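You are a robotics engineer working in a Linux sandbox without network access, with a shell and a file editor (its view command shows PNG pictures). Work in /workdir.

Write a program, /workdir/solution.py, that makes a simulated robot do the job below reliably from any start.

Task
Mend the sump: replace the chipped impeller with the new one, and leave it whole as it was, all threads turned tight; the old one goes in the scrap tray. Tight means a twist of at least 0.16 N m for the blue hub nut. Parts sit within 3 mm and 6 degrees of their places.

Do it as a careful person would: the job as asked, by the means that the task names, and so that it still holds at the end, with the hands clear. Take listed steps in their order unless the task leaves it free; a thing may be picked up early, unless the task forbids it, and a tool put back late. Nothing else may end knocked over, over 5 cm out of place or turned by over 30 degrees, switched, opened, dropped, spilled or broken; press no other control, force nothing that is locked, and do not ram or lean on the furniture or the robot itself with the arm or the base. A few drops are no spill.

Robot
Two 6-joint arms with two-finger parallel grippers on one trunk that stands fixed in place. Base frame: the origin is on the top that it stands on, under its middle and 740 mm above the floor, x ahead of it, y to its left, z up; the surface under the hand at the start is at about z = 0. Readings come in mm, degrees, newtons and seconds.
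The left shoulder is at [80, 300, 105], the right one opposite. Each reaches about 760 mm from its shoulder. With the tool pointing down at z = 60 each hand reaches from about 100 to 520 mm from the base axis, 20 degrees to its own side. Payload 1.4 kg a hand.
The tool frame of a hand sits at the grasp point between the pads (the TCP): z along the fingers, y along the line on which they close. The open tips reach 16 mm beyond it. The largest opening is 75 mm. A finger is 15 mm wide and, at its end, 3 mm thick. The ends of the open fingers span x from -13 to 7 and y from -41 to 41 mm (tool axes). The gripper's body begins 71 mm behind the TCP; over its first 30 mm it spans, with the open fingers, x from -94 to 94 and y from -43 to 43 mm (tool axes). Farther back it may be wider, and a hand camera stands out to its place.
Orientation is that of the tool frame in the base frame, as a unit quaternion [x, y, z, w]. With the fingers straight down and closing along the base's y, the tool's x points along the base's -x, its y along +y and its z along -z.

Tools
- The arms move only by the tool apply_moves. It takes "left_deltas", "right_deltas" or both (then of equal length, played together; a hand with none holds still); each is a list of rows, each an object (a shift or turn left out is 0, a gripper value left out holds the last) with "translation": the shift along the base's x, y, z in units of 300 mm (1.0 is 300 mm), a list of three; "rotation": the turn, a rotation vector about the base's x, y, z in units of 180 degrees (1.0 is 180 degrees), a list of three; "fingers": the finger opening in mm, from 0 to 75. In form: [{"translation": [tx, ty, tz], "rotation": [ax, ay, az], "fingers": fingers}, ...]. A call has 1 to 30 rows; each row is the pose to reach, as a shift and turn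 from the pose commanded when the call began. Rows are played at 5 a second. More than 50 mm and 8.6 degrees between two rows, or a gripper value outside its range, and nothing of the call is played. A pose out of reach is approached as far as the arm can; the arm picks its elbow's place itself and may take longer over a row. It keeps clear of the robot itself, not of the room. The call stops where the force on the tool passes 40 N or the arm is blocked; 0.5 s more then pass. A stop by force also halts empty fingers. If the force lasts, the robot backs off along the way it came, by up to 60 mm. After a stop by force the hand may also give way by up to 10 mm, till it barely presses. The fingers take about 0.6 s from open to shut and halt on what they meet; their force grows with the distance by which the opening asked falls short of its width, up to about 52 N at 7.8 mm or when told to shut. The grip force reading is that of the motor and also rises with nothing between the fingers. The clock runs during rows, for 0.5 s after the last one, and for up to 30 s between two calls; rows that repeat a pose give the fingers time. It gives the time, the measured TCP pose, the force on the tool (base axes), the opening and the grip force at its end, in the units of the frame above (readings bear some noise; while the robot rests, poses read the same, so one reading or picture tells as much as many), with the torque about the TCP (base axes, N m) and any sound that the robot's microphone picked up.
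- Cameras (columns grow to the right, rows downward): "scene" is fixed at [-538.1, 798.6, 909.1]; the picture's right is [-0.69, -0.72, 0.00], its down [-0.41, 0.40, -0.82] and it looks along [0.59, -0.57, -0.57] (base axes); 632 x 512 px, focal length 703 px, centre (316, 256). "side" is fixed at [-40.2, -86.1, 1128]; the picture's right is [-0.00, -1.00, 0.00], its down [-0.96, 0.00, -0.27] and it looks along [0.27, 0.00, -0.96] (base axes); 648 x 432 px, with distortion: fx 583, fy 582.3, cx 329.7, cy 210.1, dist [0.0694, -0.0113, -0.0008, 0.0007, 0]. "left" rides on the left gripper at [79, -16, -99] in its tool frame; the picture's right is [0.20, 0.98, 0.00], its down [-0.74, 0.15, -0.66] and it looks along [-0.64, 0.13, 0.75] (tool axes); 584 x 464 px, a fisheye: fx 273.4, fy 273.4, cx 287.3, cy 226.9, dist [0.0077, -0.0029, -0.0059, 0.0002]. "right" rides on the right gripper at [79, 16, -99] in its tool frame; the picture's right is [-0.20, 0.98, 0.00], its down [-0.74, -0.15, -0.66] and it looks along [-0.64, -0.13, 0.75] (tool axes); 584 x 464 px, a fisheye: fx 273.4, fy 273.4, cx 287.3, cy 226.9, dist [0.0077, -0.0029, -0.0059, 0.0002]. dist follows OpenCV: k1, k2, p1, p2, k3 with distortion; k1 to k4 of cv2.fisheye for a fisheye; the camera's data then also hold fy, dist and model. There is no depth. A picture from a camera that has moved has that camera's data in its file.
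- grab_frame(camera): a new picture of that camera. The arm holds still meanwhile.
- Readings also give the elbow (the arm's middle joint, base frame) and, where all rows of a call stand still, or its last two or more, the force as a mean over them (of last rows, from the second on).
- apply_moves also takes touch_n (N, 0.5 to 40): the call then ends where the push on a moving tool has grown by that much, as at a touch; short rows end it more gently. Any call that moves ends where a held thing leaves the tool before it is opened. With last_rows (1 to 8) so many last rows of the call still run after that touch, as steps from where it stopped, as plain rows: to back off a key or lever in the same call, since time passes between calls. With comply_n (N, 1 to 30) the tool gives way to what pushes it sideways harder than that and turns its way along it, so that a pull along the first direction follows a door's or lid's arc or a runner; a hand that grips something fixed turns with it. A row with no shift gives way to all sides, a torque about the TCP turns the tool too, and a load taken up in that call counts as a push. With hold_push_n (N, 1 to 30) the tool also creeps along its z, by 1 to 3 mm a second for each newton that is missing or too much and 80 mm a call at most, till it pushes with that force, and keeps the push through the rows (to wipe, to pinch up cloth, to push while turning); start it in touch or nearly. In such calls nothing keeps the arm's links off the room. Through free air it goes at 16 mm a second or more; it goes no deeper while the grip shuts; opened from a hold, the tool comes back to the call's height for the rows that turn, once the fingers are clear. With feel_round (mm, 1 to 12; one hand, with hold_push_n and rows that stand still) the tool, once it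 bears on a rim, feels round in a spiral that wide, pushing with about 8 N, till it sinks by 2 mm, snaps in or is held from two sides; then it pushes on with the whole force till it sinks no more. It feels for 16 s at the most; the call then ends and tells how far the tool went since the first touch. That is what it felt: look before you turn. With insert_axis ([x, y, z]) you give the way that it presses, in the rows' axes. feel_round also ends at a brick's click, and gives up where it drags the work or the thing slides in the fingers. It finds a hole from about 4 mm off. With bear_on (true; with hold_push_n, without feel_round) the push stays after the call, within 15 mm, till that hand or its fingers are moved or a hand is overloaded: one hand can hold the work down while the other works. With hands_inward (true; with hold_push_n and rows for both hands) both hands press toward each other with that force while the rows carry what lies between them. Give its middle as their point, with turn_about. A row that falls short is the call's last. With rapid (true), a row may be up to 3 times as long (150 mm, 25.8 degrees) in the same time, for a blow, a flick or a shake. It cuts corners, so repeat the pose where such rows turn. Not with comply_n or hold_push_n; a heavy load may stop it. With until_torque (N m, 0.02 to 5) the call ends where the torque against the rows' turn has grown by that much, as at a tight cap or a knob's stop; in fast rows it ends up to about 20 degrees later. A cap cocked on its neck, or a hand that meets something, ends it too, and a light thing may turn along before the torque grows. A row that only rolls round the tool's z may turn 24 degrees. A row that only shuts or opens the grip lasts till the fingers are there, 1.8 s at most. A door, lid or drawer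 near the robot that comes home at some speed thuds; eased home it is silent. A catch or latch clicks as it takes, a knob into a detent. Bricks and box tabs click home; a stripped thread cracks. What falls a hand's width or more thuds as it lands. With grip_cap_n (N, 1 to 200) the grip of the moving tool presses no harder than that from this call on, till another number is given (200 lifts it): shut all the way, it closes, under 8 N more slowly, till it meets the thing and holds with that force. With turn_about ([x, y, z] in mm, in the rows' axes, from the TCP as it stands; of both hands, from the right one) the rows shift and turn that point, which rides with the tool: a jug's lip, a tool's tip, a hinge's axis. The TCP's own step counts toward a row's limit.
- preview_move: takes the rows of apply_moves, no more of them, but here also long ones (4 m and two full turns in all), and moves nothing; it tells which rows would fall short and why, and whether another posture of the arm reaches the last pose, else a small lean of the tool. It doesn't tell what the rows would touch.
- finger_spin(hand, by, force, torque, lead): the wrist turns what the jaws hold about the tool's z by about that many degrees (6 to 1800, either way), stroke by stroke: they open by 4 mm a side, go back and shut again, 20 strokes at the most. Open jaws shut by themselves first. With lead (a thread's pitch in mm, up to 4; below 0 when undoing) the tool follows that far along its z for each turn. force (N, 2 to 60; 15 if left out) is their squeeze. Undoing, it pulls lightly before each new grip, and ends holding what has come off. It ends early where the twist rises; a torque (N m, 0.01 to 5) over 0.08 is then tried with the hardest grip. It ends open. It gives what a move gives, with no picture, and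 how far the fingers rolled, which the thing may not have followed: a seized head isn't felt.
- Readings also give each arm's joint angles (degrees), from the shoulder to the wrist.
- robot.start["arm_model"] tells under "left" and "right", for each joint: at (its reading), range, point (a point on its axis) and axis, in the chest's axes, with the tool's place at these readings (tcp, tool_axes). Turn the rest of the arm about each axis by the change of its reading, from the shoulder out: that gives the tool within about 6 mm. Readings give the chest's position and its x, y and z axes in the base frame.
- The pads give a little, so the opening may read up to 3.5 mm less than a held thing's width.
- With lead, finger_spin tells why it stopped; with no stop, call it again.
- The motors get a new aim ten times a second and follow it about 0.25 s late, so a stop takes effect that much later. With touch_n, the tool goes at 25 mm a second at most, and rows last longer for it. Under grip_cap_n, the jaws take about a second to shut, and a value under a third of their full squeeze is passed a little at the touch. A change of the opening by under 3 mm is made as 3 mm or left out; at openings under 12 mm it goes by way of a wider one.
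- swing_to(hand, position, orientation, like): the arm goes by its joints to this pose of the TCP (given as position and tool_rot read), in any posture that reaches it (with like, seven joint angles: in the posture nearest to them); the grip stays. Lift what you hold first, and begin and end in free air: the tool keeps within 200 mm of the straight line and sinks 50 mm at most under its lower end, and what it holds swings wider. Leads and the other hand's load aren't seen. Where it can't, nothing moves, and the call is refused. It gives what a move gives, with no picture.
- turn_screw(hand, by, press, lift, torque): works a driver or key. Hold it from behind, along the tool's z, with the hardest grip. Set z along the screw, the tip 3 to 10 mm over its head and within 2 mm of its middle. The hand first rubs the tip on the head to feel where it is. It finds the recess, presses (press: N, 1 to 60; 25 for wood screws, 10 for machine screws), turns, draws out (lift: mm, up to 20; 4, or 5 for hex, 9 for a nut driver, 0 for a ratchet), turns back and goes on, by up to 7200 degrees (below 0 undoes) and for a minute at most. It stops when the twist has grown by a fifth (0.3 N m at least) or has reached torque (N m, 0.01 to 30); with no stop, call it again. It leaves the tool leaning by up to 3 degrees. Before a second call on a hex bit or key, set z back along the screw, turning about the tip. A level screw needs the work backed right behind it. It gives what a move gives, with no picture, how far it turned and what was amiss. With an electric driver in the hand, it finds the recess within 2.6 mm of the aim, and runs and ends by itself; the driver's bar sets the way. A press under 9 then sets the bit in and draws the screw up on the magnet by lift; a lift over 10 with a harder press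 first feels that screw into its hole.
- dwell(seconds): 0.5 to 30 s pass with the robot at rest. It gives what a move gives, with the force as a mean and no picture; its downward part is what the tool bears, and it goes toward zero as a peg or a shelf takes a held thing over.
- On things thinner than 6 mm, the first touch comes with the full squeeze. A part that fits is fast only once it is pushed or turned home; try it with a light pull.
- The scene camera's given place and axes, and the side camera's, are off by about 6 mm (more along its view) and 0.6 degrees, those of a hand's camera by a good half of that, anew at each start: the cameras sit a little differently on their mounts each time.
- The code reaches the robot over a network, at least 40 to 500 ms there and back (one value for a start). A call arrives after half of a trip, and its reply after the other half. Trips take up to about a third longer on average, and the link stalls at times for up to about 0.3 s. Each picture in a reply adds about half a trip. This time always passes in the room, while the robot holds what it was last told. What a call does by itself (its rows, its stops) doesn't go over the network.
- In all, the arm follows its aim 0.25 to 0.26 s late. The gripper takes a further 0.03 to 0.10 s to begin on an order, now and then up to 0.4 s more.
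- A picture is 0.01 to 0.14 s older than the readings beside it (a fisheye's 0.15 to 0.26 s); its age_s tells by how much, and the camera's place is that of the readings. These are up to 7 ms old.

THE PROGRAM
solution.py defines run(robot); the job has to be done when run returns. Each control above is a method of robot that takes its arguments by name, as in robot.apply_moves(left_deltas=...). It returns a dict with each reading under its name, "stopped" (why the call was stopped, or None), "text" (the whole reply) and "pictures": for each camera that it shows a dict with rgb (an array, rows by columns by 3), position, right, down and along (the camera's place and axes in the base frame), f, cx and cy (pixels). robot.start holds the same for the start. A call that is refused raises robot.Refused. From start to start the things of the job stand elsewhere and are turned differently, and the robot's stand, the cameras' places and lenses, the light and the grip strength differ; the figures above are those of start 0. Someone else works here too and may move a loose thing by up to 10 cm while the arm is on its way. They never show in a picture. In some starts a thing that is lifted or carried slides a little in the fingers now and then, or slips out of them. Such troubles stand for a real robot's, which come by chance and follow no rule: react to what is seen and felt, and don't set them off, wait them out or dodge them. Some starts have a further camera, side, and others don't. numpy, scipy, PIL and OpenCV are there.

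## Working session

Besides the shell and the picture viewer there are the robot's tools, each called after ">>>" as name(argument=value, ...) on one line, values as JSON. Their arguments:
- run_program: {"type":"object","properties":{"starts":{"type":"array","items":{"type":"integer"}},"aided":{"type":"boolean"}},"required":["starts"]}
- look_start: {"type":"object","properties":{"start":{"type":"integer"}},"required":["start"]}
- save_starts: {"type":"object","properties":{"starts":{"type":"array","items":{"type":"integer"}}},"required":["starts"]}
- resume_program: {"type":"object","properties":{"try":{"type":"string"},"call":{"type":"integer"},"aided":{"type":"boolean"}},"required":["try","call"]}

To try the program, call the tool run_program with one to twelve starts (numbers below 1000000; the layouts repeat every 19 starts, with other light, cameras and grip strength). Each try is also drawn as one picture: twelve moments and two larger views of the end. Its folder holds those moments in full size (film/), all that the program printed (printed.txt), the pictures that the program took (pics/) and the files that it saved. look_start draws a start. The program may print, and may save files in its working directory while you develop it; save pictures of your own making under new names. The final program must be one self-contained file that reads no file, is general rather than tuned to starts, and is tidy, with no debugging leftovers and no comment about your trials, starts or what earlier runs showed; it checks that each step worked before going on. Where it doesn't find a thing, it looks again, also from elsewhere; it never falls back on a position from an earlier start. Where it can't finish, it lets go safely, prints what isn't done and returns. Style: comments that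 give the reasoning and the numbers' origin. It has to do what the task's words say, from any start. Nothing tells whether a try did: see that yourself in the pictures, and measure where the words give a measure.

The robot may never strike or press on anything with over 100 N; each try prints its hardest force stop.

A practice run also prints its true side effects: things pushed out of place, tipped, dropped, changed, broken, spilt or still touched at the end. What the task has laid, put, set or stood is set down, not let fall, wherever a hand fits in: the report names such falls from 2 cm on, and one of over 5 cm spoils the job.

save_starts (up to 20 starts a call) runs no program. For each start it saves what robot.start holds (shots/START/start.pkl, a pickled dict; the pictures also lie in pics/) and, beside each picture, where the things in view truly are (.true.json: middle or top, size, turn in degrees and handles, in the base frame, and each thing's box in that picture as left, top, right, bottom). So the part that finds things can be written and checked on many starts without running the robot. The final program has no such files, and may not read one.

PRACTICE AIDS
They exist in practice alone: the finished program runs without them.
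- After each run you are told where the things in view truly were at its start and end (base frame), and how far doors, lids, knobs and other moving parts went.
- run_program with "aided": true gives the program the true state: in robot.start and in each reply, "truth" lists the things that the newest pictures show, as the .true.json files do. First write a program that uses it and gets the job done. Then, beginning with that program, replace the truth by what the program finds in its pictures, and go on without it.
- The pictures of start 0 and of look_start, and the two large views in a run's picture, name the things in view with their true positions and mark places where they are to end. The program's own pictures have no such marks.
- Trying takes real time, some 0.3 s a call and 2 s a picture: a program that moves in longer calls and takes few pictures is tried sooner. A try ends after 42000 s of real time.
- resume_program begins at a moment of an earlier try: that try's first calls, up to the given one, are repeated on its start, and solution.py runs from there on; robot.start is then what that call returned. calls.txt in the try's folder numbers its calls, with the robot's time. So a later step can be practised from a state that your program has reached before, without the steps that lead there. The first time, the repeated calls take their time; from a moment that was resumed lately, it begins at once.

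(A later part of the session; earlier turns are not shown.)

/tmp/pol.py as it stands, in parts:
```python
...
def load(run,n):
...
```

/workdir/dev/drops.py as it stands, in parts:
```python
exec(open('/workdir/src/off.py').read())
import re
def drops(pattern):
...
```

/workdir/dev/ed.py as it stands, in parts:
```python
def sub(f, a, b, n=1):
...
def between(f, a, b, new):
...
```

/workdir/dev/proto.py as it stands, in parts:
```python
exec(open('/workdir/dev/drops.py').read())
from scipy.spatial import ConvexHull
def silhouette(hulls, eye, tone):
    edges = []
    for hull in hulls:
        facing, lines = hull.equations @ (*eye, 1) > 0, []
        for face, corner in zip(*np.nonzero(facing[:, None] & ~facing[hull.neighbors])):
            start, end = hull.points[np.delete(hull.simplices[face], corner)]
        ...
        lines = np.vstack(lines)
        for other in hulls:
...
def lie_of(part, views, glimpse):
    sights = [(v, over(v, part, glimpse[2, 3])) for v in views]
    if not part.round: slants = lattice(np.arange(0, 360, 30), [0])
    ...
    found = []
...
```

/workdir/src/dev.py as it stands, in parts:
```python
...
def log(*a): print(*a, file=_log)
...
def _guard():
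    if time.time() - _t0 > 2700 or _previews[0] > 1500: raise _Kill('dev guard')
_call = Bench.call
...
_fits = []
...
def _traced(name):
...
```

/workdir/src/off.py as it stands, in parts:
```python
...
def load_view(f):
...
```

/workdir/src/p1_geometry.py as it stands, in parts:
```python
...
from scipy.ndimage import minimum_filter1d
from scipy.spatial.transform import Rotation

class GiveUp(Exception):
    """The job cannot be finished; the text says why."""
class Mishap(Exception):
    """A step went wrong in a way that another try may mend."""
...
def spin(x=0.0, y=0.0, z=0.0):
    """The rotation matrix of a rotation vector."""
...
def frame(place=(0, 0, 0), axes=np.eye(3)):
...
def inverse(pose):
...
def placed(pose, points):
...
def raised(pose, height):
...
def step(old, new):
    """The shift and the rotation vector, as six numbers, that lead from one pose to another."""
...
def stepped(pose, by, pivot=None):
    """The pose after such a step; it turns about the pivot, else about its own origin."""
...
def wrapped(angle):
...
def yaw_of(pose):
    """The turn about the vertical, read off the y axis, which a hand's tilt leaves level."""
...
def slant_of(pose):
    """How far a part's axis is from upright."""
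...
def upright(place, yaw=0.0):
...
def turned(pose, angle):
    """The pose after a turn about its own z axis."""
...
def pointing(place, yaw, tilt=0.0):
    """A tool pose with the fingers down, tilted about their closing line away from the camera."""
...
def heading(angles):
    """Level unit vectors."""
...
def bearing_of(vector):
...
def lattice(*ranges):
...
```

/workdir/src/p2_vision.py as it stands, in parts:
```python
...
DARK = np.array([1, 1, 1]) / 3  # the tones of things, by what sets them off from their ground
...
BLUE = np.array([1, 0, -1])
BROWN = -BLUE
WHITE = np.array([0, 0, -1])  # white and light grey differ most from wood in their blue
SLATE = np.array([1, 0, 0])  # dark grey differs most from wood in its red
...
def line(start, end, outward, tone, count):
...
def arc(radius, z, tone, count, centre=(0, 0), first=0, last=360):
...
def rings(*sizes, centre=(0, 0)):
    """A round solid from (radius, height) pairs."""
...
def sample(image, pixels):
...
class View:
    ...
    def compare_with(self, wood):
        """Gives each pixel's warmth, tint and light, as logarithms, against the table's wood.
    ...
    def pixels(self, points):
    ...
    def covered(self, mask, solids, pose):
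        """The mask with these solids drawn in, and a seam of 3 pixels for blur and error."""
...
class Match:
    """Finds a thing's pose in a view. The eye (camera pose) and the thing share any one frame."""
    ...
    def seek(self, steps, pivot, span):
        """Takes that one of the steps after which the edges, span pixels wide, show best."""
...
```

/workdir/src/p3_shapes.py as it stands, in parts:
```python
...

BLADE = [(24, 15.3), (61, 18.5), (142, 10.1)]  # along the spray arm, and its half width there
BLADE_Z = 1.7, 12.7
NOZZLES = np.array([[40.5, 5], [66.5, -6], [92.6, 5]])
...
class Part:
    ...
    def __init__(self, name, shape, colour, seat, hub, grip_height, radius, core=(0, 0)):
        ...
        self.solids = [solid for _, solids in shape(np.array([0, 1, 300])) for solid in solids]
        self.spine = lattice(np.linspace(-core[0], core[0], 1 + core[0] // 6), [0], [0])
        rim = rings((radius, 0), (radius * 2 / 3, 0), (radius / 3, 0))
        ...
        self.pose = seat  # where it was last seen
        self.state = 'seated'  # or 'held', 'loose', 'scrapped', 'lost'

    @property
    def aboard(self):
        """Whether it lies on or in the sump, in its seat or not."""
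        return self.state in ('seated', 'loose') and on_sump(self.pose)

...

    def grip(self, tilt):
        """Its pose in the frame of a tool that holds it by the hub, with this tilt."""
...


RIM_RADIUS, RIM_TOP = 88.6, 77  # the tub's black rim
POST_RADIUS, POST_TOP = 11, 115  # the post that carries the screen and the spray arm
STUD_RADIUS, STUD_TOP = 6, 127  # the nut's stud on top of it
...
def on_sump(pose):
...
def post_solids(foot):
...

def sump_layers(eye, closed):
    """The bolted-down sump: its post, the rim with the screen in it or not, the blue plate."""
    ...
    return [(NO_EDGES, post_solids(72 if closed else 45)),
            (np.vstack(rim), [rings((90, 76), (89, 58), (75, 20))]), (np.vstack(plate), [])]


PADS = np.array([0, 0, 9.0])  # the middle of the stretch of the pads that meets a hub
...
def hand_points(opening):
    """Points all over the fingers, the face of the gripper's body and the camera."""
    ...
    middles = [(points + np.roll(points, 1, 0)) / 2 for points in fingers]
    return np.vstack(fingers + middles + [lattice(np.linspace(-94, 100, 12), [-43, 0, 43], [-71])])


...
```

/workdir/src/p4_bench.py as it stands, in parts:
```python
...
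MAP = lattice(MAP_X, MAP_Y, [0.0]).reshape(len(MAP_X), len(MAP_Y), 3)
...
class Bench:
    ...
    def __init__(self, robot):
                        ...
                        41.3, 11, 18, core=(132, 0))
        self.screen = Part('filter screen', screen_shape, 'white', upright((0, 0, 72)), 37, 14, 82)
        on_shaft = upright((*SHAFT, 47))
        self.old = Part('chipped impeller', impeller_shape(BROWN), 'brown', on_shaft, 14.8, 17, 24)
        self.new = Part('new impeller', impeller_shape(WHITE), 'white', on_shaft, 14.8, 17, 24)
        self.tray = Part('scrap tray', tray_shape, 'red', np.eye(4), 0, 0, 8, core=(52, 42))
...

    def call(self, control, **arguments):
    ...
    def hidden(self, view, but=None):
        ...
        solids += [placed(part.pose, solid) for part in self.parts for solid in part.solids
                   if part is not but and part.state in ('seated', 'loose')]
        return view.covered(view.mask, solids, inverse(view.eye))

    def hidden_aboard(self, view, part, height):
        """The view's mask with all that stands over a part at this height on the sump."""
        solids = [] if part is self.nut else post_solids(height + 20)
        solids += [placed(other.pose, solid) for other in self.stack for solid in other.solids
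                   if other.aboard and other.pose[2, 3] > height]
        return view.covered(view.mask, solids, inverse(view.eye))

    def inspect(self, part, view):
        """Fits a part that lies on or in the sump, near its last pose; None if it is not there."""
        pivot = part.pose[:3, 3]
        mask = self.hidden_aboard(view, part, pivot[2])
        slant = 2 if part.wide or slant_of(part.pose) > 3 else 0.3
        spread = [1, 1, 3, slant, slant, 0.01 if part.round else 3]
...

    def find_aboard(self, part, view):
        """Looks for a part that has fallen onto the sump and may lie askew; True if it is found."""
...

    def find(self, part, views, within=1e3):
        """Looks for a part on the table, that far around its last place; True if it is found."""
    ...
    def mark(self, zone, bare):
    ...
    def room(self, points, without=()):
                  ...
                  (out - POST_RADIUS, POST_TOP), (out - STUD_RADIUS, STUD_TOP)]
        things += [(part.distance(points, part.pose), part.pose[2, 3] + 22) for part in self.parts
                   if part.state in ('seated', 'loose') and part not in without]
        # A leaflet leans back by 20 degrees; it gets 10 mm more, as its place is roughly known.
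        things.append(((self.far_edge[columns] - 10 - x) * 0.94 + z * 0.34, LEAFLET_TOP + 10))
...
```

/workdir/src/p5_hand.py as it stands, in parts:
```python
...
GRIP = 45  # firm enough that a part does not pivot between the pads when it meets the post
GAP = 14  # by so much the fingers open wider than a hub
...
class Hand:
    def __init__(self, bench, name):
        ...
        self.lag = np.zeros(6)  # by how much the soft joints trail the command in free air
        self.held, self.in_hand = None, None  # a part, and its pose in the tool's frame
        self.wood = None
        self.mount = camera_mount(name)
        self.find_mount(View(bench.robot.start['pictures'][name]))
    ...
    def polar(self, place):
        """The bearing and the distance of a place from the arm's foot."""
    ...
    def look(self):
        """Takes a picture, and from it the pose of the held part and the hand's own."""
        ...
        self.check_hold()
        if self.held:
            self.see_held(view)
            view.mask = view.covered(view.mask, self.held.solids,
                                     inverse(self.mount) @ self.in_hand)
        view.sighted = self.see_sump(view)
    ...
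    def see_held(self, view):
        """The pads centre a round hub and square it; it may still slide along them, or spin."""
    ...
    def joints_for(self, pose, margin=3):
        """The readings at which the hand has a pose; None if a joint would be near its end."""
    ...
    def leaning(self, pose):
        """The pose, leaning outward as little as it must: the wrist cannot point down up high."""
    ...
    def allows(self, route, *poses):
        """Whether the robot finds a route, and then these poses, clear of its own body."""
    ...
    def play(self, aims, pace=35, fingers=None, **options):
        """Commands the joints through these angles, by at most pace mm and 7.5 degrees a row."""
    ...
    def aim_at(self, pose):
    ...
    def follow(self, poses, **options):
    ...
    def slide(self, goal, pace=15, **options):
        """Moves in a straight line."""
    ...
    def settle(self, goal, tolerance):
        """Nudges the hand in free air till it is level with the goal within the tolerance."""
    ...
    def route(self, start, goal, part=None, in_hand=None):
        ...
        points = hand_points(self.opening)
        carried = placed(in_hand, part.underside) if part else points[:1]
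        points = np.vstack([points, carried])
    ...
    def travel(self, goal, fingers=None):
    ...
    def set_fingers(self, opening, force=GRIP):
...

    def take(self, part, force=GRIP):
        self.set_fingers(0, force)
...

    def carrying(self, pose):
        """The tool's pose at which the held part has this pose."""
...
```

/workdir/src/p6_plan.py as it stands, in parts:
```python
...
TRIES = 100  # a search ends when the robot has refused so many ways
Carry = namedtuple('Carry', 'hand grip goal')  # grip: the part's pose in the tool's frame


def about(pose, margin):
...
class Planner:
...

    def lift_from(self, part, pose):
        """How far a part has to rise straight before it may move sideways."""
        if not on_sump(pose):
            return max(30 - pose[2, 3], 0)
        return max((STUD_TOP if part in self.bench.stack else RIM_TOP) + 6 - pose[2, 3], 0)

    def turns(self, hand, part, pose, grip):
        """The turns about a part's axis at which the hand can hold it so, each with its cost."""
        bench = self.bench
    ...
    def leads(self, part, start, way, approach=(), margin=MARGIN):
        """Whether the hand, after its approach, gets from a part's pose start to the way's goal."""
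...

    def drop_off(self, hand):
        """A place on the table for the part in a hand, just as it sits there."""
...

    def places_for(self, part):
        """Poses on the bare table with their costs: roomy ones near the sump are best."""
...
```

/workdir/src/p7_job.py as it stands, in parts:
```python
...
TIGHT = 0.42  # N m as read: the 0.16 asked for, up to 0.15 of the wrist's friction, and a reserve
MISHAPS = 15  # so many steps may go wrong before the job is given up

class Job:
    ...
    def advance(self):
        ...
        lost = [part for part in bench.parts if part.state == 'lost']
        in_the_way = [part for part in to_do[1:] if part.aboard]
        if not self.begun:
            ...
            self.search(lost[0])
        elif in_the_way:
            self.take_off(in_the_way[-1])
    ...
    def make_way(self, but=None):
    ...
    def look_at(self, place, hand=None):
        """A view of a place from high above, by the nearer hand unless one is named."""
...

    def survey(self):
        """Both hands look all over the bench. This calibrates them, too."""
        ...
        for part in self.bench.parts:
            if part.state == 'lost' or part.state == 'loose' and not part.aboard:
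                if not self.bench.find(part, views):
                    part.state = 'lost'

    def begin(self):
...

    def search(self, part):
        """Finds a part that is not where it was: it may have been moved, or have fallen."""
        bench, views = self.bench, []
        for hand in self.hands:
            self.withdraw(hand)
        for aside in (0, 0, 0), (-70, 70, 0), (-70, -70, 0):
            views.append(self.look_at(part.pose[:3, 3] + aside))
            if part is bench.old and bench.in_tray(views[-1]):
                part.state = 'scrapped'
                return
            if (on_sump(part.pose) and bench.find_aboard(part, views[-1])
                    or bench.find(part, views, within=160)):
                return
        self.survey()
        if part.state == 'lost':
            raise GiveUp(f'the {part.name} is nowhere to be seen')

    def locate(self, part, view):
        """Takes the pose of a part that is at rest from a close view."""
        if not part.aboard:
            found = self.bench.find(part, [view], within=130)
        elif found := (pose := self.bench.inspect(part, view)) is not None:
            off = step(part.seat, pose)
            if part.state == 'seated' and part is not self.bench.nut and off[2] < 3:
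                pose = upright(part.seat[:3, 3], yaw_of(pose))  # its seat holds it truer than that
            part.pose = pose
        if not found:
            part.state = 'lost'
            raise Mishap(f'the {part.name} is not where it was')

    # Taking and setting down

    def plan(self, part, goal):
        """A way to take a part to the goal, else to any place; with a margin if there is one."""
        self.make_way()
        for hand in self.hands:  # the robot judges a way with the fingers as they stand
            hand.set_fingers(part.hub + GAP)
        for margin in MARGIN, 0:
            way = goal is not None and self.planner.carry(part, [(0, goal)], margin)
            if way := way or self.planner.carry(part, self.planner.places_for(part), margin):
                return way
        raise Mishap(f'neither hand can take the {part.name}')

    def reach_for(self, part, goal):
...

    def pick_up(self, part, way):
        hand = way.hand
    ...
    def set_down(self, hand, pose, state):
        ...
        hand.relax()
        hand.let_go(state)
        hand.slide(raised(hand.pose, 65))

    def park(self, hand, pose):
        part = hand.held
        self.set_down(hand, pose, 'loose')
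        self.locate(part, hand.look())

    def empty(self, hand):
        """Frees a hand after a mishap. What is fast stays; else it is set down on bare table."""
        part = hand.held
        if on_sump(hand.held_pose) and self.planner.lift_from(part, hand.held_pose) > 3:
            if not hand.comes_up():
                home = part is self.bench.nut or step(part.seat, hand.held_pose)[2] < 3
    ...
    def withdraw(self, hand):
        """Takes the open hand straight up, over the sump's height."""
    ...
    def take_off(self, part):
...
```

```bash
cd /workdir/src; cat ../dev/ed.py; cat > p4x_fallen.py <<'E'
# ---------------------------------------------------------------------------------------------
# Finding a part that has fallen: it may lie any way up, and on top of other things
# ---------------------------------------------------------------------------------------------

# Each part's warmth, tint and light beside the wood and the tone of its edges, the height of its
# body's middle, and the bores (centre, radius, side) that tell its top from its underside.
Looks = namedtuple('Looks', 'shade tone middle bores')
LOOKS = {'hub nut': Looks((-1.45, -0.1, -0.65), BLUE, 10, [((0, 0, 0), 6.2, -1)]),
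         'spray arm': Looks((-0.43, -0.05, -0.6), SLATE, 8,
                            [((*nozzle, 16.3), 1.15, 1) for nozzle in (*NOZZLES, *-NOZZLES)]),
         'filter screen': Looks((-0.37, -0.04, -0.2), WHITE, 2, [((0, 0, 21.5), 11.6, 1)]),
         'chipped impeller': Looks((0.4, 0.06, -0.9), BROWN, 6, [((0, 0, 0), 3.2, -1)]),
         'new impeller': Looks((-0.26, -0.03, 0), WHITE, 6, [((0, 0, 0), 3.2, -1)])}


def silhouette(hulls, eye, tone):
    """The outline of a thing that is made of convex hulls, from any side."""
    edges = []
    for hull in hulls:
        facing, lines = hull.equations @ (*eye, 1) > 0, []
        for face, corner in zip(*np.nonzero(facing[:, None] & ~facing[hull.neighbors])):
            start, end = hull.points[np.delete(hull.simplices[face], corner)]
            outward = hull.equations[[face, hull.neighbors[face, corner]], :3].sum(0)
            lines.append(line(start, end, outward, tone, 1 + int(np.linalg.norm(end - start) / 4)))
        lines = np.vstack(lines)
        for other in set(hulls) - {hull}:
            # A ray misses a hull if it has left one face's plane before it enters the last.
            rate = (lines[:, :3] - eye) @ other.equations[:, :3].T + 1e-9
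            reach = (1 - other.equations @ (*eye, 1)) / rate
            lines = lines[np.where(rate < 0, reach, -9).max(1) > np.where(rate > 0, reach, 9).min(1)]
        edges.append(lines)
    return edges


class Hunt:
    """The search for one part in several views: first by its colour, then by its edges."""

    def __init__(self, bench, part, views):
        self.bench, self.part, self.views = bench, part, views
        self.looks = LOOKS[part.name]
        self.middle = frame((0, 0, self.looks.middle))

    def shape(self, eye):
        edges = silhouette(self.part.hulls, eye, self.looks.tone)
        edges += [arc(radius, centre[2], DARK, 16 if radius > 3 else 6, centre[:2])
                  for centre, radius, side in self.looks.bores
                  if side * (eye - centre)[2] > 0.3 * np.linalg.norm(eye - centre)]
        return [(np.vstack(edges), [])]

    def likeness(self, view):
        """For each pixel, how much it is like the part, and whether it is in sight."""
        # Shade and sheen change the light most, and the warmth of a strong colour by an eighth.
        spread = 0.05 + abs(self.looks.shade[0]) / 8, 0.08, 0.35
        like = np.exp(-0.5 * np.square((view.shades - self.looks.shade) / spread).sum(2))
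        return np.float32(np.dstack([like * (view.mask == 0), view.mask == 0]))

    def glimpses(self, reach):
        """Poses of the part's middle, that far around its last place, where its colour shows."""
        part, random = self.part, np.random.default_rng(0)
        layers = [self.likeness(view) for view in self.views]
        cloud = random.uniform(-1, 1, (5000, 3)) * (*(part.core + part.radius + 14), 0)
        distance = part.distance(cloud, np.eye(4))
        cloud = np.vstack([cloud[distance < -4][:30], cloud[(distance > 4) & (distance < 14)][:30]])

        def axes(tried):
            return Rotation.from_euler('yz', tried[..., 3:], degrees=True).as_matrix()

        def merit(tried):
            points = cloud @ axes(tried).transpose(0, 2, 1) + tried[:, None, :3]
            found = sum(sample(layer, view.pixels(placed(inverse(view.eye), points)))
                        for view, layer in zip(self.views, layers))
            like, seen = found.reshape(-1, 2, 30, 2).sum(2).T
            inside, border = (like + 10) / (seen + 30)  # what is out of sight counts a third
            return inside * (1 - border)

        # A try is a place, a pitch and a yaw. The best of many random ones are bred for a while.
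        low, high = (np.r_[part.pose[:2, 3] + side * reach, 72 + side * 67, side * 40 * part.wide,
                           side * 180] for side in (-1, 1))
        tried = random.uniform(low, high, (20000, 5))
        tried = tried[np.argsort(-merit(tried))[:200]]
        for pace in np.geomspace(20, 2, 12):
            changes = random.normal(0, pace, (11, *tried.shape)) * (1, 1, 1.5, 1, 0.5)
            brood = np.clip([tried, *tried + changes], low, high)
            merits = merit(brood.reshape(-1, 5)).reshape(12, -1)
            tried, merits = brood[merits.argmax(0), range(len(tried))], merits.max(0)
        for _ in range(5):
            best = tried[merits.argmax()]
            if merits.max() > 0.3:
                yield frame(best[:3], axes(best))
            merits[np.linalg.norm(tried[:, :2] - best[:2], axis=1) < 30] = 0

    def fit(self, pose, masks):
        """Fits the part's pose to all views together; gives its merit, it and each view's match."""
        for shift, turn, windows in (5, 10, (8, 5, 3)), (3, 6, (4, 2)), (1.5, 1, (2, 2)):
            spread, middle = np.repeat([shift, turn], 3), pose @ self.middle
            prior = np.diag(1.0 / spread ** 2)
            matches = [Match(view, view.eye, self.shape, pose, mask).fit(spread, middle[:3, 3], windows)
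                       for view, mask in zip(self.views, masks)]
            normal, pull = prior.copy(), np.zeros(6)
            for match in matches:
                if match.count > 8:
                    normal += match.weight
                    pull += (match.weight + prior) @ step(middle, match.pose @ self.middle)
            pose = stepped(pose, np.linalg.solve(normal, pull), middle[:3, 3])
        count = sum(match.count for match in matches)
        share = count / (1 + sum(match.count / match.share for match in matches if match.count))
        return Lie(count * share, share, pose, matches)

    def lie(self, glimpse):
        """The best fit of the part about a pose of its middle, whichever way up."""
        if not self.part.round:
            slants = lattice(np.arange(0, 360, 30), [0])
        elif self.part.wide:  # the screen is too flat and wide to turn over
            slants = lattice([-12, 0, 12], [-12, 0, 12])
        else:
            slants = [heading(way) * slant for slant in range(0, 181, 30) for way in np.linspace(
                0, 360, 1 + int(11 * np.sin(np.radians(slant))), endpoint=False)]
        masks = [self.bench.hidden_over(view, self.part, glimpse[2, 3] - 5) for view in self.views]
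        return max((self.fit(glimpse @ frame(axes=spin(*slant)) @ inverse(self.middle), masks)
                    for slant in slants), key=lambda lie: lie.merit)

    def guesses(self, reach):
        """The likeliest lies that far around the part's last place, the best first."""
        return sorted(map(self.lie, self.glimpses(reach)), key=lambda lie: -lie.merit)

    def confirm(self, pose):
        """Fits the part anew near a pose, and takes that down; True if it is there."""
        part, lie = self.part, self.lie(pose @ self.middle)
        if found := lie.share > 0.55 and lie.merit > 30:
            part.pose, part.state, part.hunt = lie.pose, 'fallen', self
        return found

    def update(self, view):
        """Adds a close view. That one tells best where the part lies as its hand sees it."""
        self.views = self.views[-3:] + [view]
        lie = self.lie(self.part.pose @ self.middle)
        match, pivot = lie.matches[-1], (lie.pose @ self.middle)[:3, 3]
        match.seek(lattice(*[np.arange(-8, 9, 2)] * 2), pivot, 2)
        self.part.pose = match.fit([3, 3, 1.5, 2, 2, 2], pivot).pose
        return match.share > 0.5 and match.count >= 15


E
python3 - <<'E'
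exec(open('/workdir/dev/ed.py').read())
import os; os.chdir('/workdir/src')
sub('p4x_fallen.py', "Looks = namedtuple('Looks', 'shade tone middle bores')\n", "Looks = namedtuple('Looks', 'shade tone middle bores')\n")
sub('p4x_fallen.py', "\n\ndef silhouette", "\nLie = namedtuple('Lie', 'merit share pose matches')\n\n\ndef silhouette")
sub('p1_geometry.py', "from scipy.spatial.transform", "from scipy.spatial import ConvexHull\nfrom scipy.spatial.transform")
# Part
sub('p3_shapes.py', """        self.spine = lattice(""", """        self.hulls = [ConvexHull(solid) for solid in self.solids]
        self.corners = np.vstack(self.solids)
        self.spine = lattice(""")
sub('p3_shapes.py', """        self.state = 'seated'  # or 'held', 'loose', 'scrapped', 'lost'

""", """        self.state = 'seated'  # or 'held', 'loose', 'fallen' (any way up), 'scrapped', 'lost'
        self.hunt = None  # the search that found it where it fell

    @property
    def at_rest(self):
        return self.state in ('seated', 'loose', 'fallen')

""")
sub('p3_shapes.py', "return self.state in ('seated', 'loose') and on_sump(self.pose)", "return self.at_rest and on_sump(self.pose)")
sub('p3_shapes.py', """    def grip(self, tilt):""", """    def touches(self, points):
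        \"\"\"Whether any of these points, in its own frame, is within 2 mm of it.\"\"\"
        return any((points @ hull.equations[:, :3].T + hull.equations[:, 3]).max(1).min() < 2
                   for hull in self.hulls)

    def grip(self, tilt):""")
sub('p3_shapes.py', """    \"\"\"Points all over the fingers, the face of the gripper's body and the camera.\"\"\"""", """    \"\"\"Points all over the fingers, the face of the gripper's body, the camera and the wrist.\"\"\"""")
sub('p3_shapes.py', """    return np.vstack(fingers + middles + [lattice(np.linspace(-94, 100, 12), [-43, 0, 43], [-71])])""",
"""    body = [lattice(np.linspace(-94, 100, 12), [-43, 0, 43], [-71]),
            lattice([-94, 0, 100], [-48, 48], [-105]),
            lattice([-90, 0], [-45, 45], [-150, -200, -250])]
    return np.vstack(fingers + middles + body)""")
sub('p3_shapes.py', """def sump_layers(eye, closed):""", """TUB = rings((90, 76), (89, 58), (75, 20))


def sump_layers(eye, closed):""")
sub('p3_shapes.py', """            (np.vstack(rim), [rings((90, 76), (89, 58), (75, 20))]), (np.vstack(plate), [])]""", """            (np.vstack(rim), [TUB]), (np.vstack(plate), [])]""")
# Bench
sub('p4_bench.py', "if part is not but and part.state in ('seated', 'loose')]", "if part is not but and part.at_rest]")
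between('p4_bench.py', "    def hidden_aboard(", "    def inspect(", '''    def hidden_over(self, view, part, height):
        """The view's mask with all that stands over a part at this height."""
        solids = [] if height > POST_TOP - 10 else post_solids(height + 20)
        solids += [TUB] if height < 30 else []
        solids += [placed(other.pose, solid) for other in self.parts for solid in other.solids
                   if other is not part and other.at_rest and other.pose[2, 3] > height]
        return view.covered(view.mask, solids, inverse(view.eye))

''')
sub('p4_bench.py', "mask = self.hidden_aboard(view, part, pivot[2])\n        slant = 2 if part.wide or slant_of(part.pose) > 3 else 0.3", "mask = self.hidden_over(view, part, pivot[2])\n        slant = 2 if part.wide else 0.3")
between('p4_bench.py', "    def find_aboard(", "    def find(", "")
sub('p4_bench.py', """        things += [(part.distance(points, part.pose), part.pose[2, 3] + 22) for part in self.parts
                   if part.state in ('seated', 'loose') and part not in without]
""", """        for part in self.parts:
            if part.at_rest and part not in without:
                corners = placed(part.pose, part.corners)
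                level = upright(corners.mean(0), bearing_of(part.pose[:3, 0]))
                aside, top = part.distance(points, level), corners[:, 2].max()
                if part is self.tray:  # its floor and its walls
                    things += [(aside, 4), (np.abs(aside + 5) - 5, top)]
                elif part is self.screen and part.state != 'fallen':  # its disc and its hub
                    things += [(aside, top - 19), (aside + 63, top)]
                else:
                    things.append((aside, top + 2))
""")
E
grep -n "hidden_aboard\|find_aboard\|'seated', 'loose'" *.py
```

```text
def sub(f, a, b, n=1):
    s = open(f).read(); assert s.count(a) >= 1, (f, a); assert n == 0 or s.count(a) == n, (f, a, s.count(a)); open(f, 'w').write(s.replace(a, b))
def between(f, a, b, new):
    s = open(f).read(); i = s.index(a); j = s.index(b, i) if b else len(s); open(f, 'w').write(s[:i] + new + s[j:])
d_drop.py:26:_fa = Bench.find_aboard
d_drop.py:30:Bench.find_aboard = _logged_fa
p3_shapes.py:93:        return self.state in ('seated', 'loose', 'fallen')
p7_job.py:116:            if (on_sump(part.pose) and bench.find_aboard(part, views[-1])
```

```bash
cd /workdir/src; python3 - <<'E'
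exec(open('/workdir/dev/ed.py').read())
sub('p4_bench.py', """        solids += [placed(other.pose, solid) for other in self.parts for solid in other.solids
                   if other is not part and other.at_rest and other.pose[2, 3] > height]""",
"""        solids += [placed(other.pose, solid) for other in self.stack for solid in other.solids
                   if other is not part and other.aboard and other.pose[2, 3] > max(height, RIM_TOP)]""")
sub('p4x_fallen.py', "glimpse[2, 3] - 5)", "glimpse[2, 3])")
# Hand
sub('p5_hand.py', """        self.held, self.in_hand = None, None  # a part, and its pose in the tool's frame
""", """        self.held, self.in_hand = None, None  # a part, and its pose in the tool's frame
        self.width = 0  # of that part between the pads
""")
sub('p5_hand.py', """        if self.held:
            self.see_held(view)
""", """        if self.held:
            if self.in_hand[2, 2] < -0.8:  # its top faces the hand
                self.see_held(view)
""")
sub('p5_hand.py', "carried = placed(in_hand, part.underside) if part else points[:1]", "carried = placed(in_hand, np.vstack([part.underside, part.corners])) if part else points[:1]")
between('p5_hand.py', "    def take(self, part", "    def carrying(", '''    def take(self, part, force=GRIP, width=None):
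        self.width = width or part.hub
        self.set_fingers(0, force)
        if abs(self.opening - self.width) > 2.5:
            self.set_fingers(self.width + GAP)
            raise Mishap(f'the fingers missed the {part.name}')
        # The pads have centred the hub between them.
        in_hand = inverse(self.pose) @ part.pose
        in_hand[1, 3] -= placed(in_hand, np.array([0, 0, part.grip_height]))[1]
        self.held, self.in_hand, part.state = part, in_hand, 'held'

    def let_go(self, state):
        part, pose = self.held, self.held_pose
        part.pose, part.state, self.held = upright(pose[:3, 3], yaw_of(pose)), state, None
        self.set_fingers(self.width + GAP)

    def check_hold(self):
        """Fingers that have lost their part run shut, or onto the post."""
        part = self.held
        if part and (self.opening < 0.7 * self.width or 'left the tool' in self.bench.reply['text']):
            self.let_go('lost')
            raise Mishap(f'the {part.name} slipped out of the {self.name} hand')

    def backed(self, distance):
        """The tool's pose, that far back along its fingers."""
        return self.pose @ frame((0, 0, -distance))

''')
# Planner
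sub('p6_plan.py', """Carry = namedtuple('Carry', 'hand grip goal')  # grip: the part's pose in the tool's frame
""", """Carry = namedtuple('Carry', 'hand grip goal')  # grip: the part's pose in the tool's frame
Pinch = namedtuple('Pinch', 'hand grip width')
""")
between('p6_plan.py', "    def lift_from(", "    def turns(", '''    def lift_from(self, part, pose):
        """How far a part has to rise straight before it may move sideways."""
        foot = min(pose[2, 3], placed(pose, part.solids[0])[:, 2].min())  # of its hub
        if not on_sump(pose):
            return max(30 - foot, 0)
        return max((STUD_TOP if part in self.bench.stack else RIM_TOP) + 6 - foot, 0)

''')
between('p6_plan.py', "    def drop_off(", "    def places_for(", '''    def grips(self, part):
        """All the ways for the pads to meet a part: their width apart and the part's pose."""
        sides = [spin(z=turn) for turn in range(0, 360, 15 if part.round else 180)]
        holds = [(part.hub, (0, 0, part.grip_height), axes, PADS) for axes in sides]
        if part in (self.bench.old, self.bench.new):  # by the disc's rim
            holds += [(46.5, (0, 0, 4), axes, PADS) for axes in sides]
        if part is self.bench.arm:  # by the faces of its hub, short of the hole
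            holds += [(19.3, (0, 0, 10), spin(x=way), PADS + (0, 0, 14)) for way in (-90, 90)]
        return [(width, frame(pads) @ inverse(frame(middle, axes @ spin(y=tilt))))
                for width, middle, axes, pads in holds for tilt in range(0, 360, 6)]

    def pinch(self, part):
        """The grip on a fallen part from which it is best set upright; None if there is none."""
        offers, lift = [], self.lift_from(part, part.pose)
        for width, grip in self.grips(part):
            tool = part.pose @ inverse(grip)
            lean, points = 180 - slant_of(tool), hand_points(width + GAP)
            if lean > 60 or part.touches(placed(inverse(grip), points)):
                continue
            way_in = placed(tool, np.vstack([points - (0, 0, back) for back in (0, 30, 60)]))
            room = min(self.bench.room(way_in, [part]).min(), way_in[:, 2].min())
            for hand in self.hands if room > 2.5 else []:
                bearing, out = hand.polar(tool[:3, 3])
                cost = ((180 - slant_of(grip)) / 4 + lean / 10 + max(8 - room, 0)
                        + abs(wrapped(yaw_of(tool) - bearing)) / 40 + abs(out - 300) / 60)
                offers.append((cost, tool, Pinch(hand, grip, width)))
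        offers = ((tool, way) for _, tool, way in sorted(offers, key=lambda offer: offer[0])
                  if all(way.hand.joints_for(raised(tool, up)) is not None for up in (lift, 0)))
        for tool, way in itertools.islice(offers, TRIES):
            hand = way.hand
            if hand.allows(hand.route(hand.pose, tool @ frame((0, 0, -60))), tool):
                return way
        return None

    def lies(self, hand):
        """The poses, from upright on, in which a hand can bring its part down to a level top."""
        part, points = hand.held, hand_points(hand.width)
        # A round part turns over about the closing line, the spray arm about its length.
        axis = hand.in_hand[1, :3] if part.round else np.array([1, 0, 0])
        for slant in sorted(range(-125, 126, 5), key=abs):
            lie = frame(axes=spin(*axis * slant))
            foot, gap = (placed(pose, points)[:, 2].min() for pose, points in (
                (lie, part.corners), (lie @ inverse(hand.in_hand), points)))
            if gap > foot - 4:
                yield raised(lie, max(-foot, 2 - gap))

    def drop_off(self, hand):
        """A pose on the table for the part in a hand, as upright as the hand can lean."""
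        part = hand.held
        offers = sorted(self.offers(hand, self.places_for(part)), key=lambda offer: offer[0])
        for lie in itertools.islice(self.lies(hand), 4):
            grip = hand.in_hand @ inverse(lie)
            ways = (Carry(hand, hand.in_hand, turned(place, turn) @ lie) for _, place in offers[:400]
                    for turns in [self.turns(hand, part, place, grip)]
                    for turn in sorted(turns, key=turns.get)[:2])
            for way in itertools.islice(ways, TRIES):
                if self.leads(part, hand.held_pose, way):
                    return way.goal
        raise GiveUp(f'there is no room on the table for the {part.name}')

''')
# Job
sub('p7_job.py', "MISHAPS = 15", "MISHAPS = 20")
sub('p7_job.py', """        in_the_way = [part""", """        fallen = [part for part in bench.parts if part.state == 'fallen']
        in_the_way = [part""")
sub('p7_job.py', """        elif in_the_way:""", """        elif fallen:
            self.retrieve(fallen[0])
        elif in_the_way:""")
sub('p7_job.py', """    def survey(self):""", '''    def look_round(self, place):
        """Views of a place from three sides; the camera stands 8 cm off the hand's axis."""
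        hand = min(self.hands, key=lambda hand: hand.polar(place)[1])
        self.make_way(hand)
        bearing, out = hand.polar(place)
        spot, views = hand.foot + heading(bearing) * np.clip(out, 160, 420) + (0, 0, 175), []
        for roll in -70, 0, 70:
            if hand.allows(hand.route(hand.pose, pointing(spot, bearing + roll))):
                hand.travel(pointing(spot, bearing + roll), fingers=75)
                views.append(hand.look())
        return views or [self.look_at(place)]

    def survey(self):''')
sub('p7_job.py', """            if part.state == 'lost' or part.state == 'loose' and not part.aboard:
                if not self.bench.find(part, views):
                    part.state = 'lost'
""", """            sought = part.state == 'lost' and (part is self.bench.tray or not self.begun)
            if sought or part.state == 'loose' and not part.aboard:
                if not self.bench.find(part, views):
                    part.state = 'lost'
        return views
""")
between('p7_job.py', "    def search(self, part):", "    # Taking and setting down", '''    def search(self, part):
        """Finds a part that is not where it was: it may have been moved, or have fallen."""
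        bench = self.bench
        for hand in self.hands:
            self.withdraw(hand)
        for reach in 200, 500:
            views = self.look_round(part.pose[:3, 3]) if reach == 200 else self.survey()
            if part is bench.old and any(map(bench.in_tray, views)):
                part.state = 'scrapped'
            elif part is bench.tray:
                bench.find(part, views, within=reach)
            else:
                self.hunt(part, views, reach)
            if part.state != 'lost':
                return
        raise GiveUp(f'the {part.name} is nowhere to be seen')

    def hunt(self, part, views, reach):
        """Looks closer where these views seem to show a part, which may lie in any way."""
        bench = self.bench
        for guess in Hunt(bench, part, views).guesses(reach)[:3]:
            if Hunt(bench, part, self.look_round(guess.pose[:3, 3])).confirm(guess.pose):
                level = upright(part.pose[:3, 3], bearing_of(part.pose[:3, 0]))
                bench.mark(part.distance(MAP, level) < 12, True)  # it is no longer unknown
                # A small part's slant is seen to 10 degrees, but a bare table leaves it none.
                if (slant_of(part.pose) < (3 if part.wide else 20) and part.pose[2, 3] < 5
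                        and bench.room(placed(level, part.underside) * (1, 1, 0), [part]).min() > 0):
                    part.pose, part.state = level, 'loose'
                return

    def locate(self, part, view):
        """Takes the pose of a part that is at rest from a close view."""
        if part.state == 'fallen':
            found = part.hunt.update(view)
        elif not part.aboard:
            found = self.bench.find(part, [view], within=130)
        elif found := (pose := self.bench.inspect(part, view)) is not None:
            off = step(part.seat, pose)
            if part.state == 'seated' and part is not self.bench.nut and off[2] < 3:
                pose = upright(part.seat[:3, 3], yaw_of(pose))  # its seat holds it truer than that
            part.pose = pose
        if not found:
            part.state = 'lost'
            raise Mishap(f'the {part.name} is not where it was')

''')
sub('p7_job.py', """        raise Mishap(f'neither hand can take the {part.name}')
""", """        if part.state == 'loose':  # a hand that leans further may still get at it
            part.state, part.hunt = 'fallen', Hunt(self.bench, part, [])
        raise Mishap(f'neither hand can take the {part.name} from above')
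""")
sub('p7_job.py', """    def pick_up(self, part, way):""", '''    def retrieve(self, part):
        """Takes a fallen part as it lies; it is then set down on bare table like any other."""
        self.make_way()
        for hand in self.hands:
            hand.set_fingers(part.hub + GAP)
        for _ in range(4):
            way, before = self.planner.pinch(part), part.pose
            if way is None:
                over = [other for other in self.bench.stack if other.state == 'seated']
                if not over:
                    raise GiveUp(f'neither hand can get at the {part.name}')
                return self.take_off(over[0])
            hand = way.hand
            self.make_way(hand)
            hand.travel(before @ inverse(way.grip) @ frame((0, 0, -60)), fingers=way.width + GAP)
            self.locate(part, hand.look())
            change = step(before @ part.hunt.middle, part.pose @ part.hunt.middle)
            if np.linalg.norm(change[:3]) < 12 and slant_of(inverse(before) @ part.pose) < 20:
                # The grip was checked for room as it leaned, so only its place is mended.
                tool = frame(change[:3]) @ before @ inverse(way.grip)
                for back, tolerance in (25, 2), (0, 1):
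                    hand.slide(tool @ frame((0, 0, -back)))
                    hand.settle(tool @ frame((0, 0, -back)), tolerance)
                return hand.take(part, width=way.width)
        raise Mishap(f'the {part.name} does not stay in one place')

    def pick_up(self, part, way):''')
sub('p7_job.py', """        hand.let_go(state)
        hand.slide(raised(hand.pose, 65))

    def park(self, hand, pose):
        part = hand.held
        self.set_down(hand, pose, 'loose')
        self.locate(part, hand.look())
""", """        hand.let_go(state)
        if slant_of(hand.pose) < 150:  # a finger may be under the part
            hand.slide(hand.backed(35))
        hand.slide(raised(hand.pose, 65))

    def park(self, hand, pose):
        part = hand.held
        if slant_of(pose) > 1:  # it will tip over, nearer to upright than it lay before
            self.set_down(hand, pose, 'lost')
            raise Mishap(f'the {part.name} had to be set down aslant')
        self.set_down(hand, pose, 'loose')
        self.locate(part, hand.look())
""")
E
cat > d_rec.py <<'E'

# ---- dev: the whole job, but the fingers open once or twice in mid-carry (aided, for the truth in the log) ----
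def _truth(bench, part):
    return [(np.round(t['centre'] - bench.S), t['yaw'], t['tilt']) for t in bench.reply.get('truth') or [] if 'centre' in t and t['name'].endswith(part.name)]
_travel = Hand.travel; _plan = {}
def _dropping(self, goal, fingers=None):
    b, part = self.bench, self.held
    if not _plan:
        rng = _plan['rng'] = np.random.default_rng(int(abs(np.sum(b.robot.start['left_position'])) * 1000) + SEED)
        _plan['left'] = {p.name: int(rng.random() < CHANCE[p.name]) for p in b.parts[:5]}
        _plan['skip'] = {p.name: int(rng.integers(0, 2)) * (p is not b.old and p is not b.new) for p in b.parts[:5]}
        b.S = np.array([t for t in b.robot.start['truth'] if 'screen' in t['name']][0]['centre']) * (1, 1, 0)
    if part and _plan['left'][part.name]:
        route = self.route(self.pose, goal, part, self.in_hand)
        if route and len(route) > 4:
            _plan['skip'][part.name] -= 1
            if _plan['skip'][part.name] < 0:
                _plan['left'][part.name] -= 1; rng = _plan['rng']
                n = int(rng.integers(1, len(route))); self.lag = np.zeros(6)
                aims = [self.aim_at(p) for p in route[:n + 1]][-25:]
                pose = route[n - 1] @ self.in_hand
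                if rng.random() < TUMBLE and (tipped := self.joints_for(raised(route[n], 20) @ frame(axes=spin(x=rng.choice([-1, 1]) * rng.uniform(35, 50))))) is not None and part is not b.screen:
                    self.follow(route[:n + 1] + [self.leaning(raised(route[n], 20))]); self.play([tipped]); aims = [tipped] * 2
                rows = self.rows(aims)
                for row in rows[-2:]: row['fingers'] = self.width + 8
                self.held = None; b.call('apply_moves', **{f'{self.name}_deltas': rows}); self.aim = aims[-1] if not b.reply['stopped'] else self.joints
                part.pose, part.state = upright(pose[:3, 3], yaw_of(pose)), 'lost'; self.set_fingers(self.width + GAP)
                log('STEP DROP', part.name, 'from', pose[:3, 3].round())
                raise Mishap(f'dev dropped the {part.name}')
    return _travel(self, goal, fingers)
Hand.travel = _dropping
_round = Job.look_round
def _logged_round(self, place):
    first = _n[0] + 1; views = _round(self, place)
    lost = [p for p in self.bench.parts if p.state == 'lost']
    log('STEP   ROUND', lost[0].name, 'looks', first, _n[0], 'truth', _truth(self.bench, lost[0])); return views
Job.look_round = _logged_round
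def _said(cls, name, say):
    f = getattr(cls, name)
    def g(self, *a):
        n = len(_fits); r = f(self, *a); del _fits[n:]; log('STEP  ', name, say(self, r)); return r
    setattr(cls, name, g)
def _pose(p): return f'{placed(p, np.array([0, 0, 10.])).round()} sl {slant_of(p):.0f}'
_said(Hunt, 'guesses', lambda h, r: [f'{l.merit:.0f} {l.share:.2f} {_pose(l.pose)}' for l in r[:3]])
_said(Hunt, 'confirm', lambda h, r: (r, _pose(h.part.pose)))
_said(Hunt, 'update', lambda h, r: (r, _pose(h.part.pose), _truth(h.bench, h.part)))
_said(Planner, 'pinch', lambda p, w: w and f'{w.hand.name} w {w.width} phi {180 - slant_of(w.grip):.0f}')
_said(Planner, 'drop_off', lambda p, g: _pose(g))
_traced('retrieve')
SEED, TUMBLE = 0, 0.6
CHANCE = {'hub nut': 0.8, 'spray arm': 0.8, 'filter screen': 0.4, 'chipped impeller': 0.5, 'new impeller': 0.7}
E
sed -i 's/time.time() - _t0 > 2700 or _previews\[0\] > 1500/time.time() - _t0 > 4200 or _previews[0] > 2500/' dev.py
./mk.sh dev.py d_rec.py; awk 'length>100{print FILENAME": "FNR}' p*.py
cat > /tmp/a.py <<'E'
exec(open('/workdir/src/off.py').read())
exec(open('/workdir/dev/drops.py').read())
D={d['id']:d for d in drops('038_*')}
class R:
    start=pickle.load(open('/workdir/runs/038_start1/start.pkl','rb'))
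    def preview_move(**kw): return {'text':''}
for k in ['038_start1:13','038_start1:18','038_start5:13','038_start7:23','038_start10:33','038_start0:13']:
    d=D[k]; R.start=pickle.load(open(f'/workdir/runs/{k.split(":")[0]}/start.pkl','rb'))
    job=Job(R); b=job.bench; named={p.name:p for p in b.parts}
    s=pickle.load(open(sorted(glob.glob(f'/workdir/runs/{k.split(":")[0]}/state_*.pkl') or ['/workdir/runs/033_start199/state_%s.pkl'%0])[0],'rb')) if 0 else None
    vs=[load_view(f) for f in d['files']]
    for v in vs: v.compare_with(v.wood)
    for n,(st,pose) in vs[0].e['parts'].items(): named[n].state,named[n].pose=st,pose
    for h in job.hands: h.origin=vs[0].e['origin']
    p=named[d['name']]; t=time.time()
    H=Hunt(b,p,vs); g=H.guesses(200); print(k,p.name,d['centre'],d['tilt'],[f'{l.merit:.0f} {l.share:.2f} {l.pose[:3,3].round()} {slant_of(l.pose):.0f}' for l in g],time.time()-t)
    print(H.confirm(g[0].pose), H.update(vs[0])); t=time.time()
    w=job.planner.pinch(p); 
    if not w: print('none'); continue
    T=p.pose@inverse(w.grip); print(w.hand.name,w.width,'phi',180-slant_of(w.grip),'lean',180-slant_of(T),time.time()-t); t=time.time()
    h=w.hand; q=h.joints_for(T); b.reply=dict(b.reply); b.reply[h.name+'_joint angles']=np.insert(q,2,0); h.aim=q; h.held,h.in_hand,h.width,p.state=p,w.grip,w.width,'held'
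    print([round(slant_of(l)) for l in job.planner.lies(h)])
    G=job.planner.drop_off(h); print(G[:3,3],slant_of(G),'lean',180-slant_of(G@inverse(w.grip)),time.time()-t)
E
python3 /tmp/a.py
```

```text
p4_bench.py: 131
p4x_fallen.py: 32
p4x_fallen.py: 99
p5_hand.py: 360
p6_plan.py: 164
p7_job.py: 149
038_start1:13 hub nut [  79. -267.   10.] 180 ['198 0.94 [  79. -268.   18.] 174', '57 0.98 [ 340. -353.   17.] 18', '55 0.97 [ 331. -349.   28.] 47', '20 0.43 [ 228. -291.   28.] 139', '19 0.43 [ 195. -291.   61.] 99'] 6.552271842956543
True True
none
038_start1:18 spray arm [62. 17. 86.] 177 ['132 0.57 [71. 19. 80.] 56', '95 0.54 [62.  9. 99.] 172', '38 0.30 [113.  15.  23.] 26', '31 0.30 [120. -24.  39.] 148', '28 0.28 [ 84. -53.  66.] 31'] 5.2140233516693115
True True
none
038_start5:13 hub nut [  1.   7. 132.] 41 ['126 0.95 [ -1.   1. 125.] 40', '126 0.96 [ -1.   2. 125.] 41', '50 0.98 [ -2.   2. 126.] 42', '47 0.90 [  7.   2. 125.] 48', '16 0.66 [ 83. -74.  39.] 145'] 8.072859287261963
True True
left 33 phi 0.0 lean 42.98923445162828 0.7925288677215576
[0, 5, 5, 10, 10, 15, 15, 20, 20, 25, 25, 30, 30, 35, 35, 40, 40, 45, 45, 50]
[120. 240.   0.] 0.0 lean 0.0 0.16272449493408203
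038_start7:23 spray arm [  8.  -4. 125.] 42 ['75 0.46 [  9.  -2. 104.] 82', '55 0.39 [ -5. -22. 116.] 32', '40 0.31 [ -4. -69. 103.] 90', '29 0.27 [ 37.  47. 119.] 98', '25 0.31 [ -31. -126.   80.] 72'] 5.320603132247925
False False
left 41.3 phi 30.0 lean 32.04735720091671 0.19851899147033691
[0, 5, 5, 10, 10, 15, 15, 20, 20, 25, 25, 30, 30, 35, 35, 40, 40, 45, 45, 50, 50, 55, 55, 60, 60]
[120. 180.   0.] 0.0 lean 30.0 0.6442115306854248
038_start10:33 filter screen [  53. -324.   24.] 9 ['452 0.97 [  52. -325.   13.] 9', '44 0.31 [  38. -305.   19.] 21', '6 0.13 [ -57. -526.  107.] 4'] 2.5128917694091797
True True
right 37 phi 0.0 lean 9.30624925001976 0.6913256645202637
[0, 5, 5, 10, 10, 15, 15, 20, 20, 25, 25, 30, 30, 35, 35, 40, 40, 45, 45, 50, 50, 55, 55, 60, 60, 65, 65, 70, 70, 75, 75, 80, 80, 85]
[ 195. -225.    0.] 0.0 lean 0.0 2.605623245239258
038_start0:13 hub nut [55. 33. 85.] 180 ['79 0.94 [55. 33. 94.] 179', '69 0.82 [55. 33. 94.] 179', '62 0.77 [55. 33. 95.] 176', '0 0.00 [113.   4.   8.] 0'] 4.764140367507935
True True
none
```

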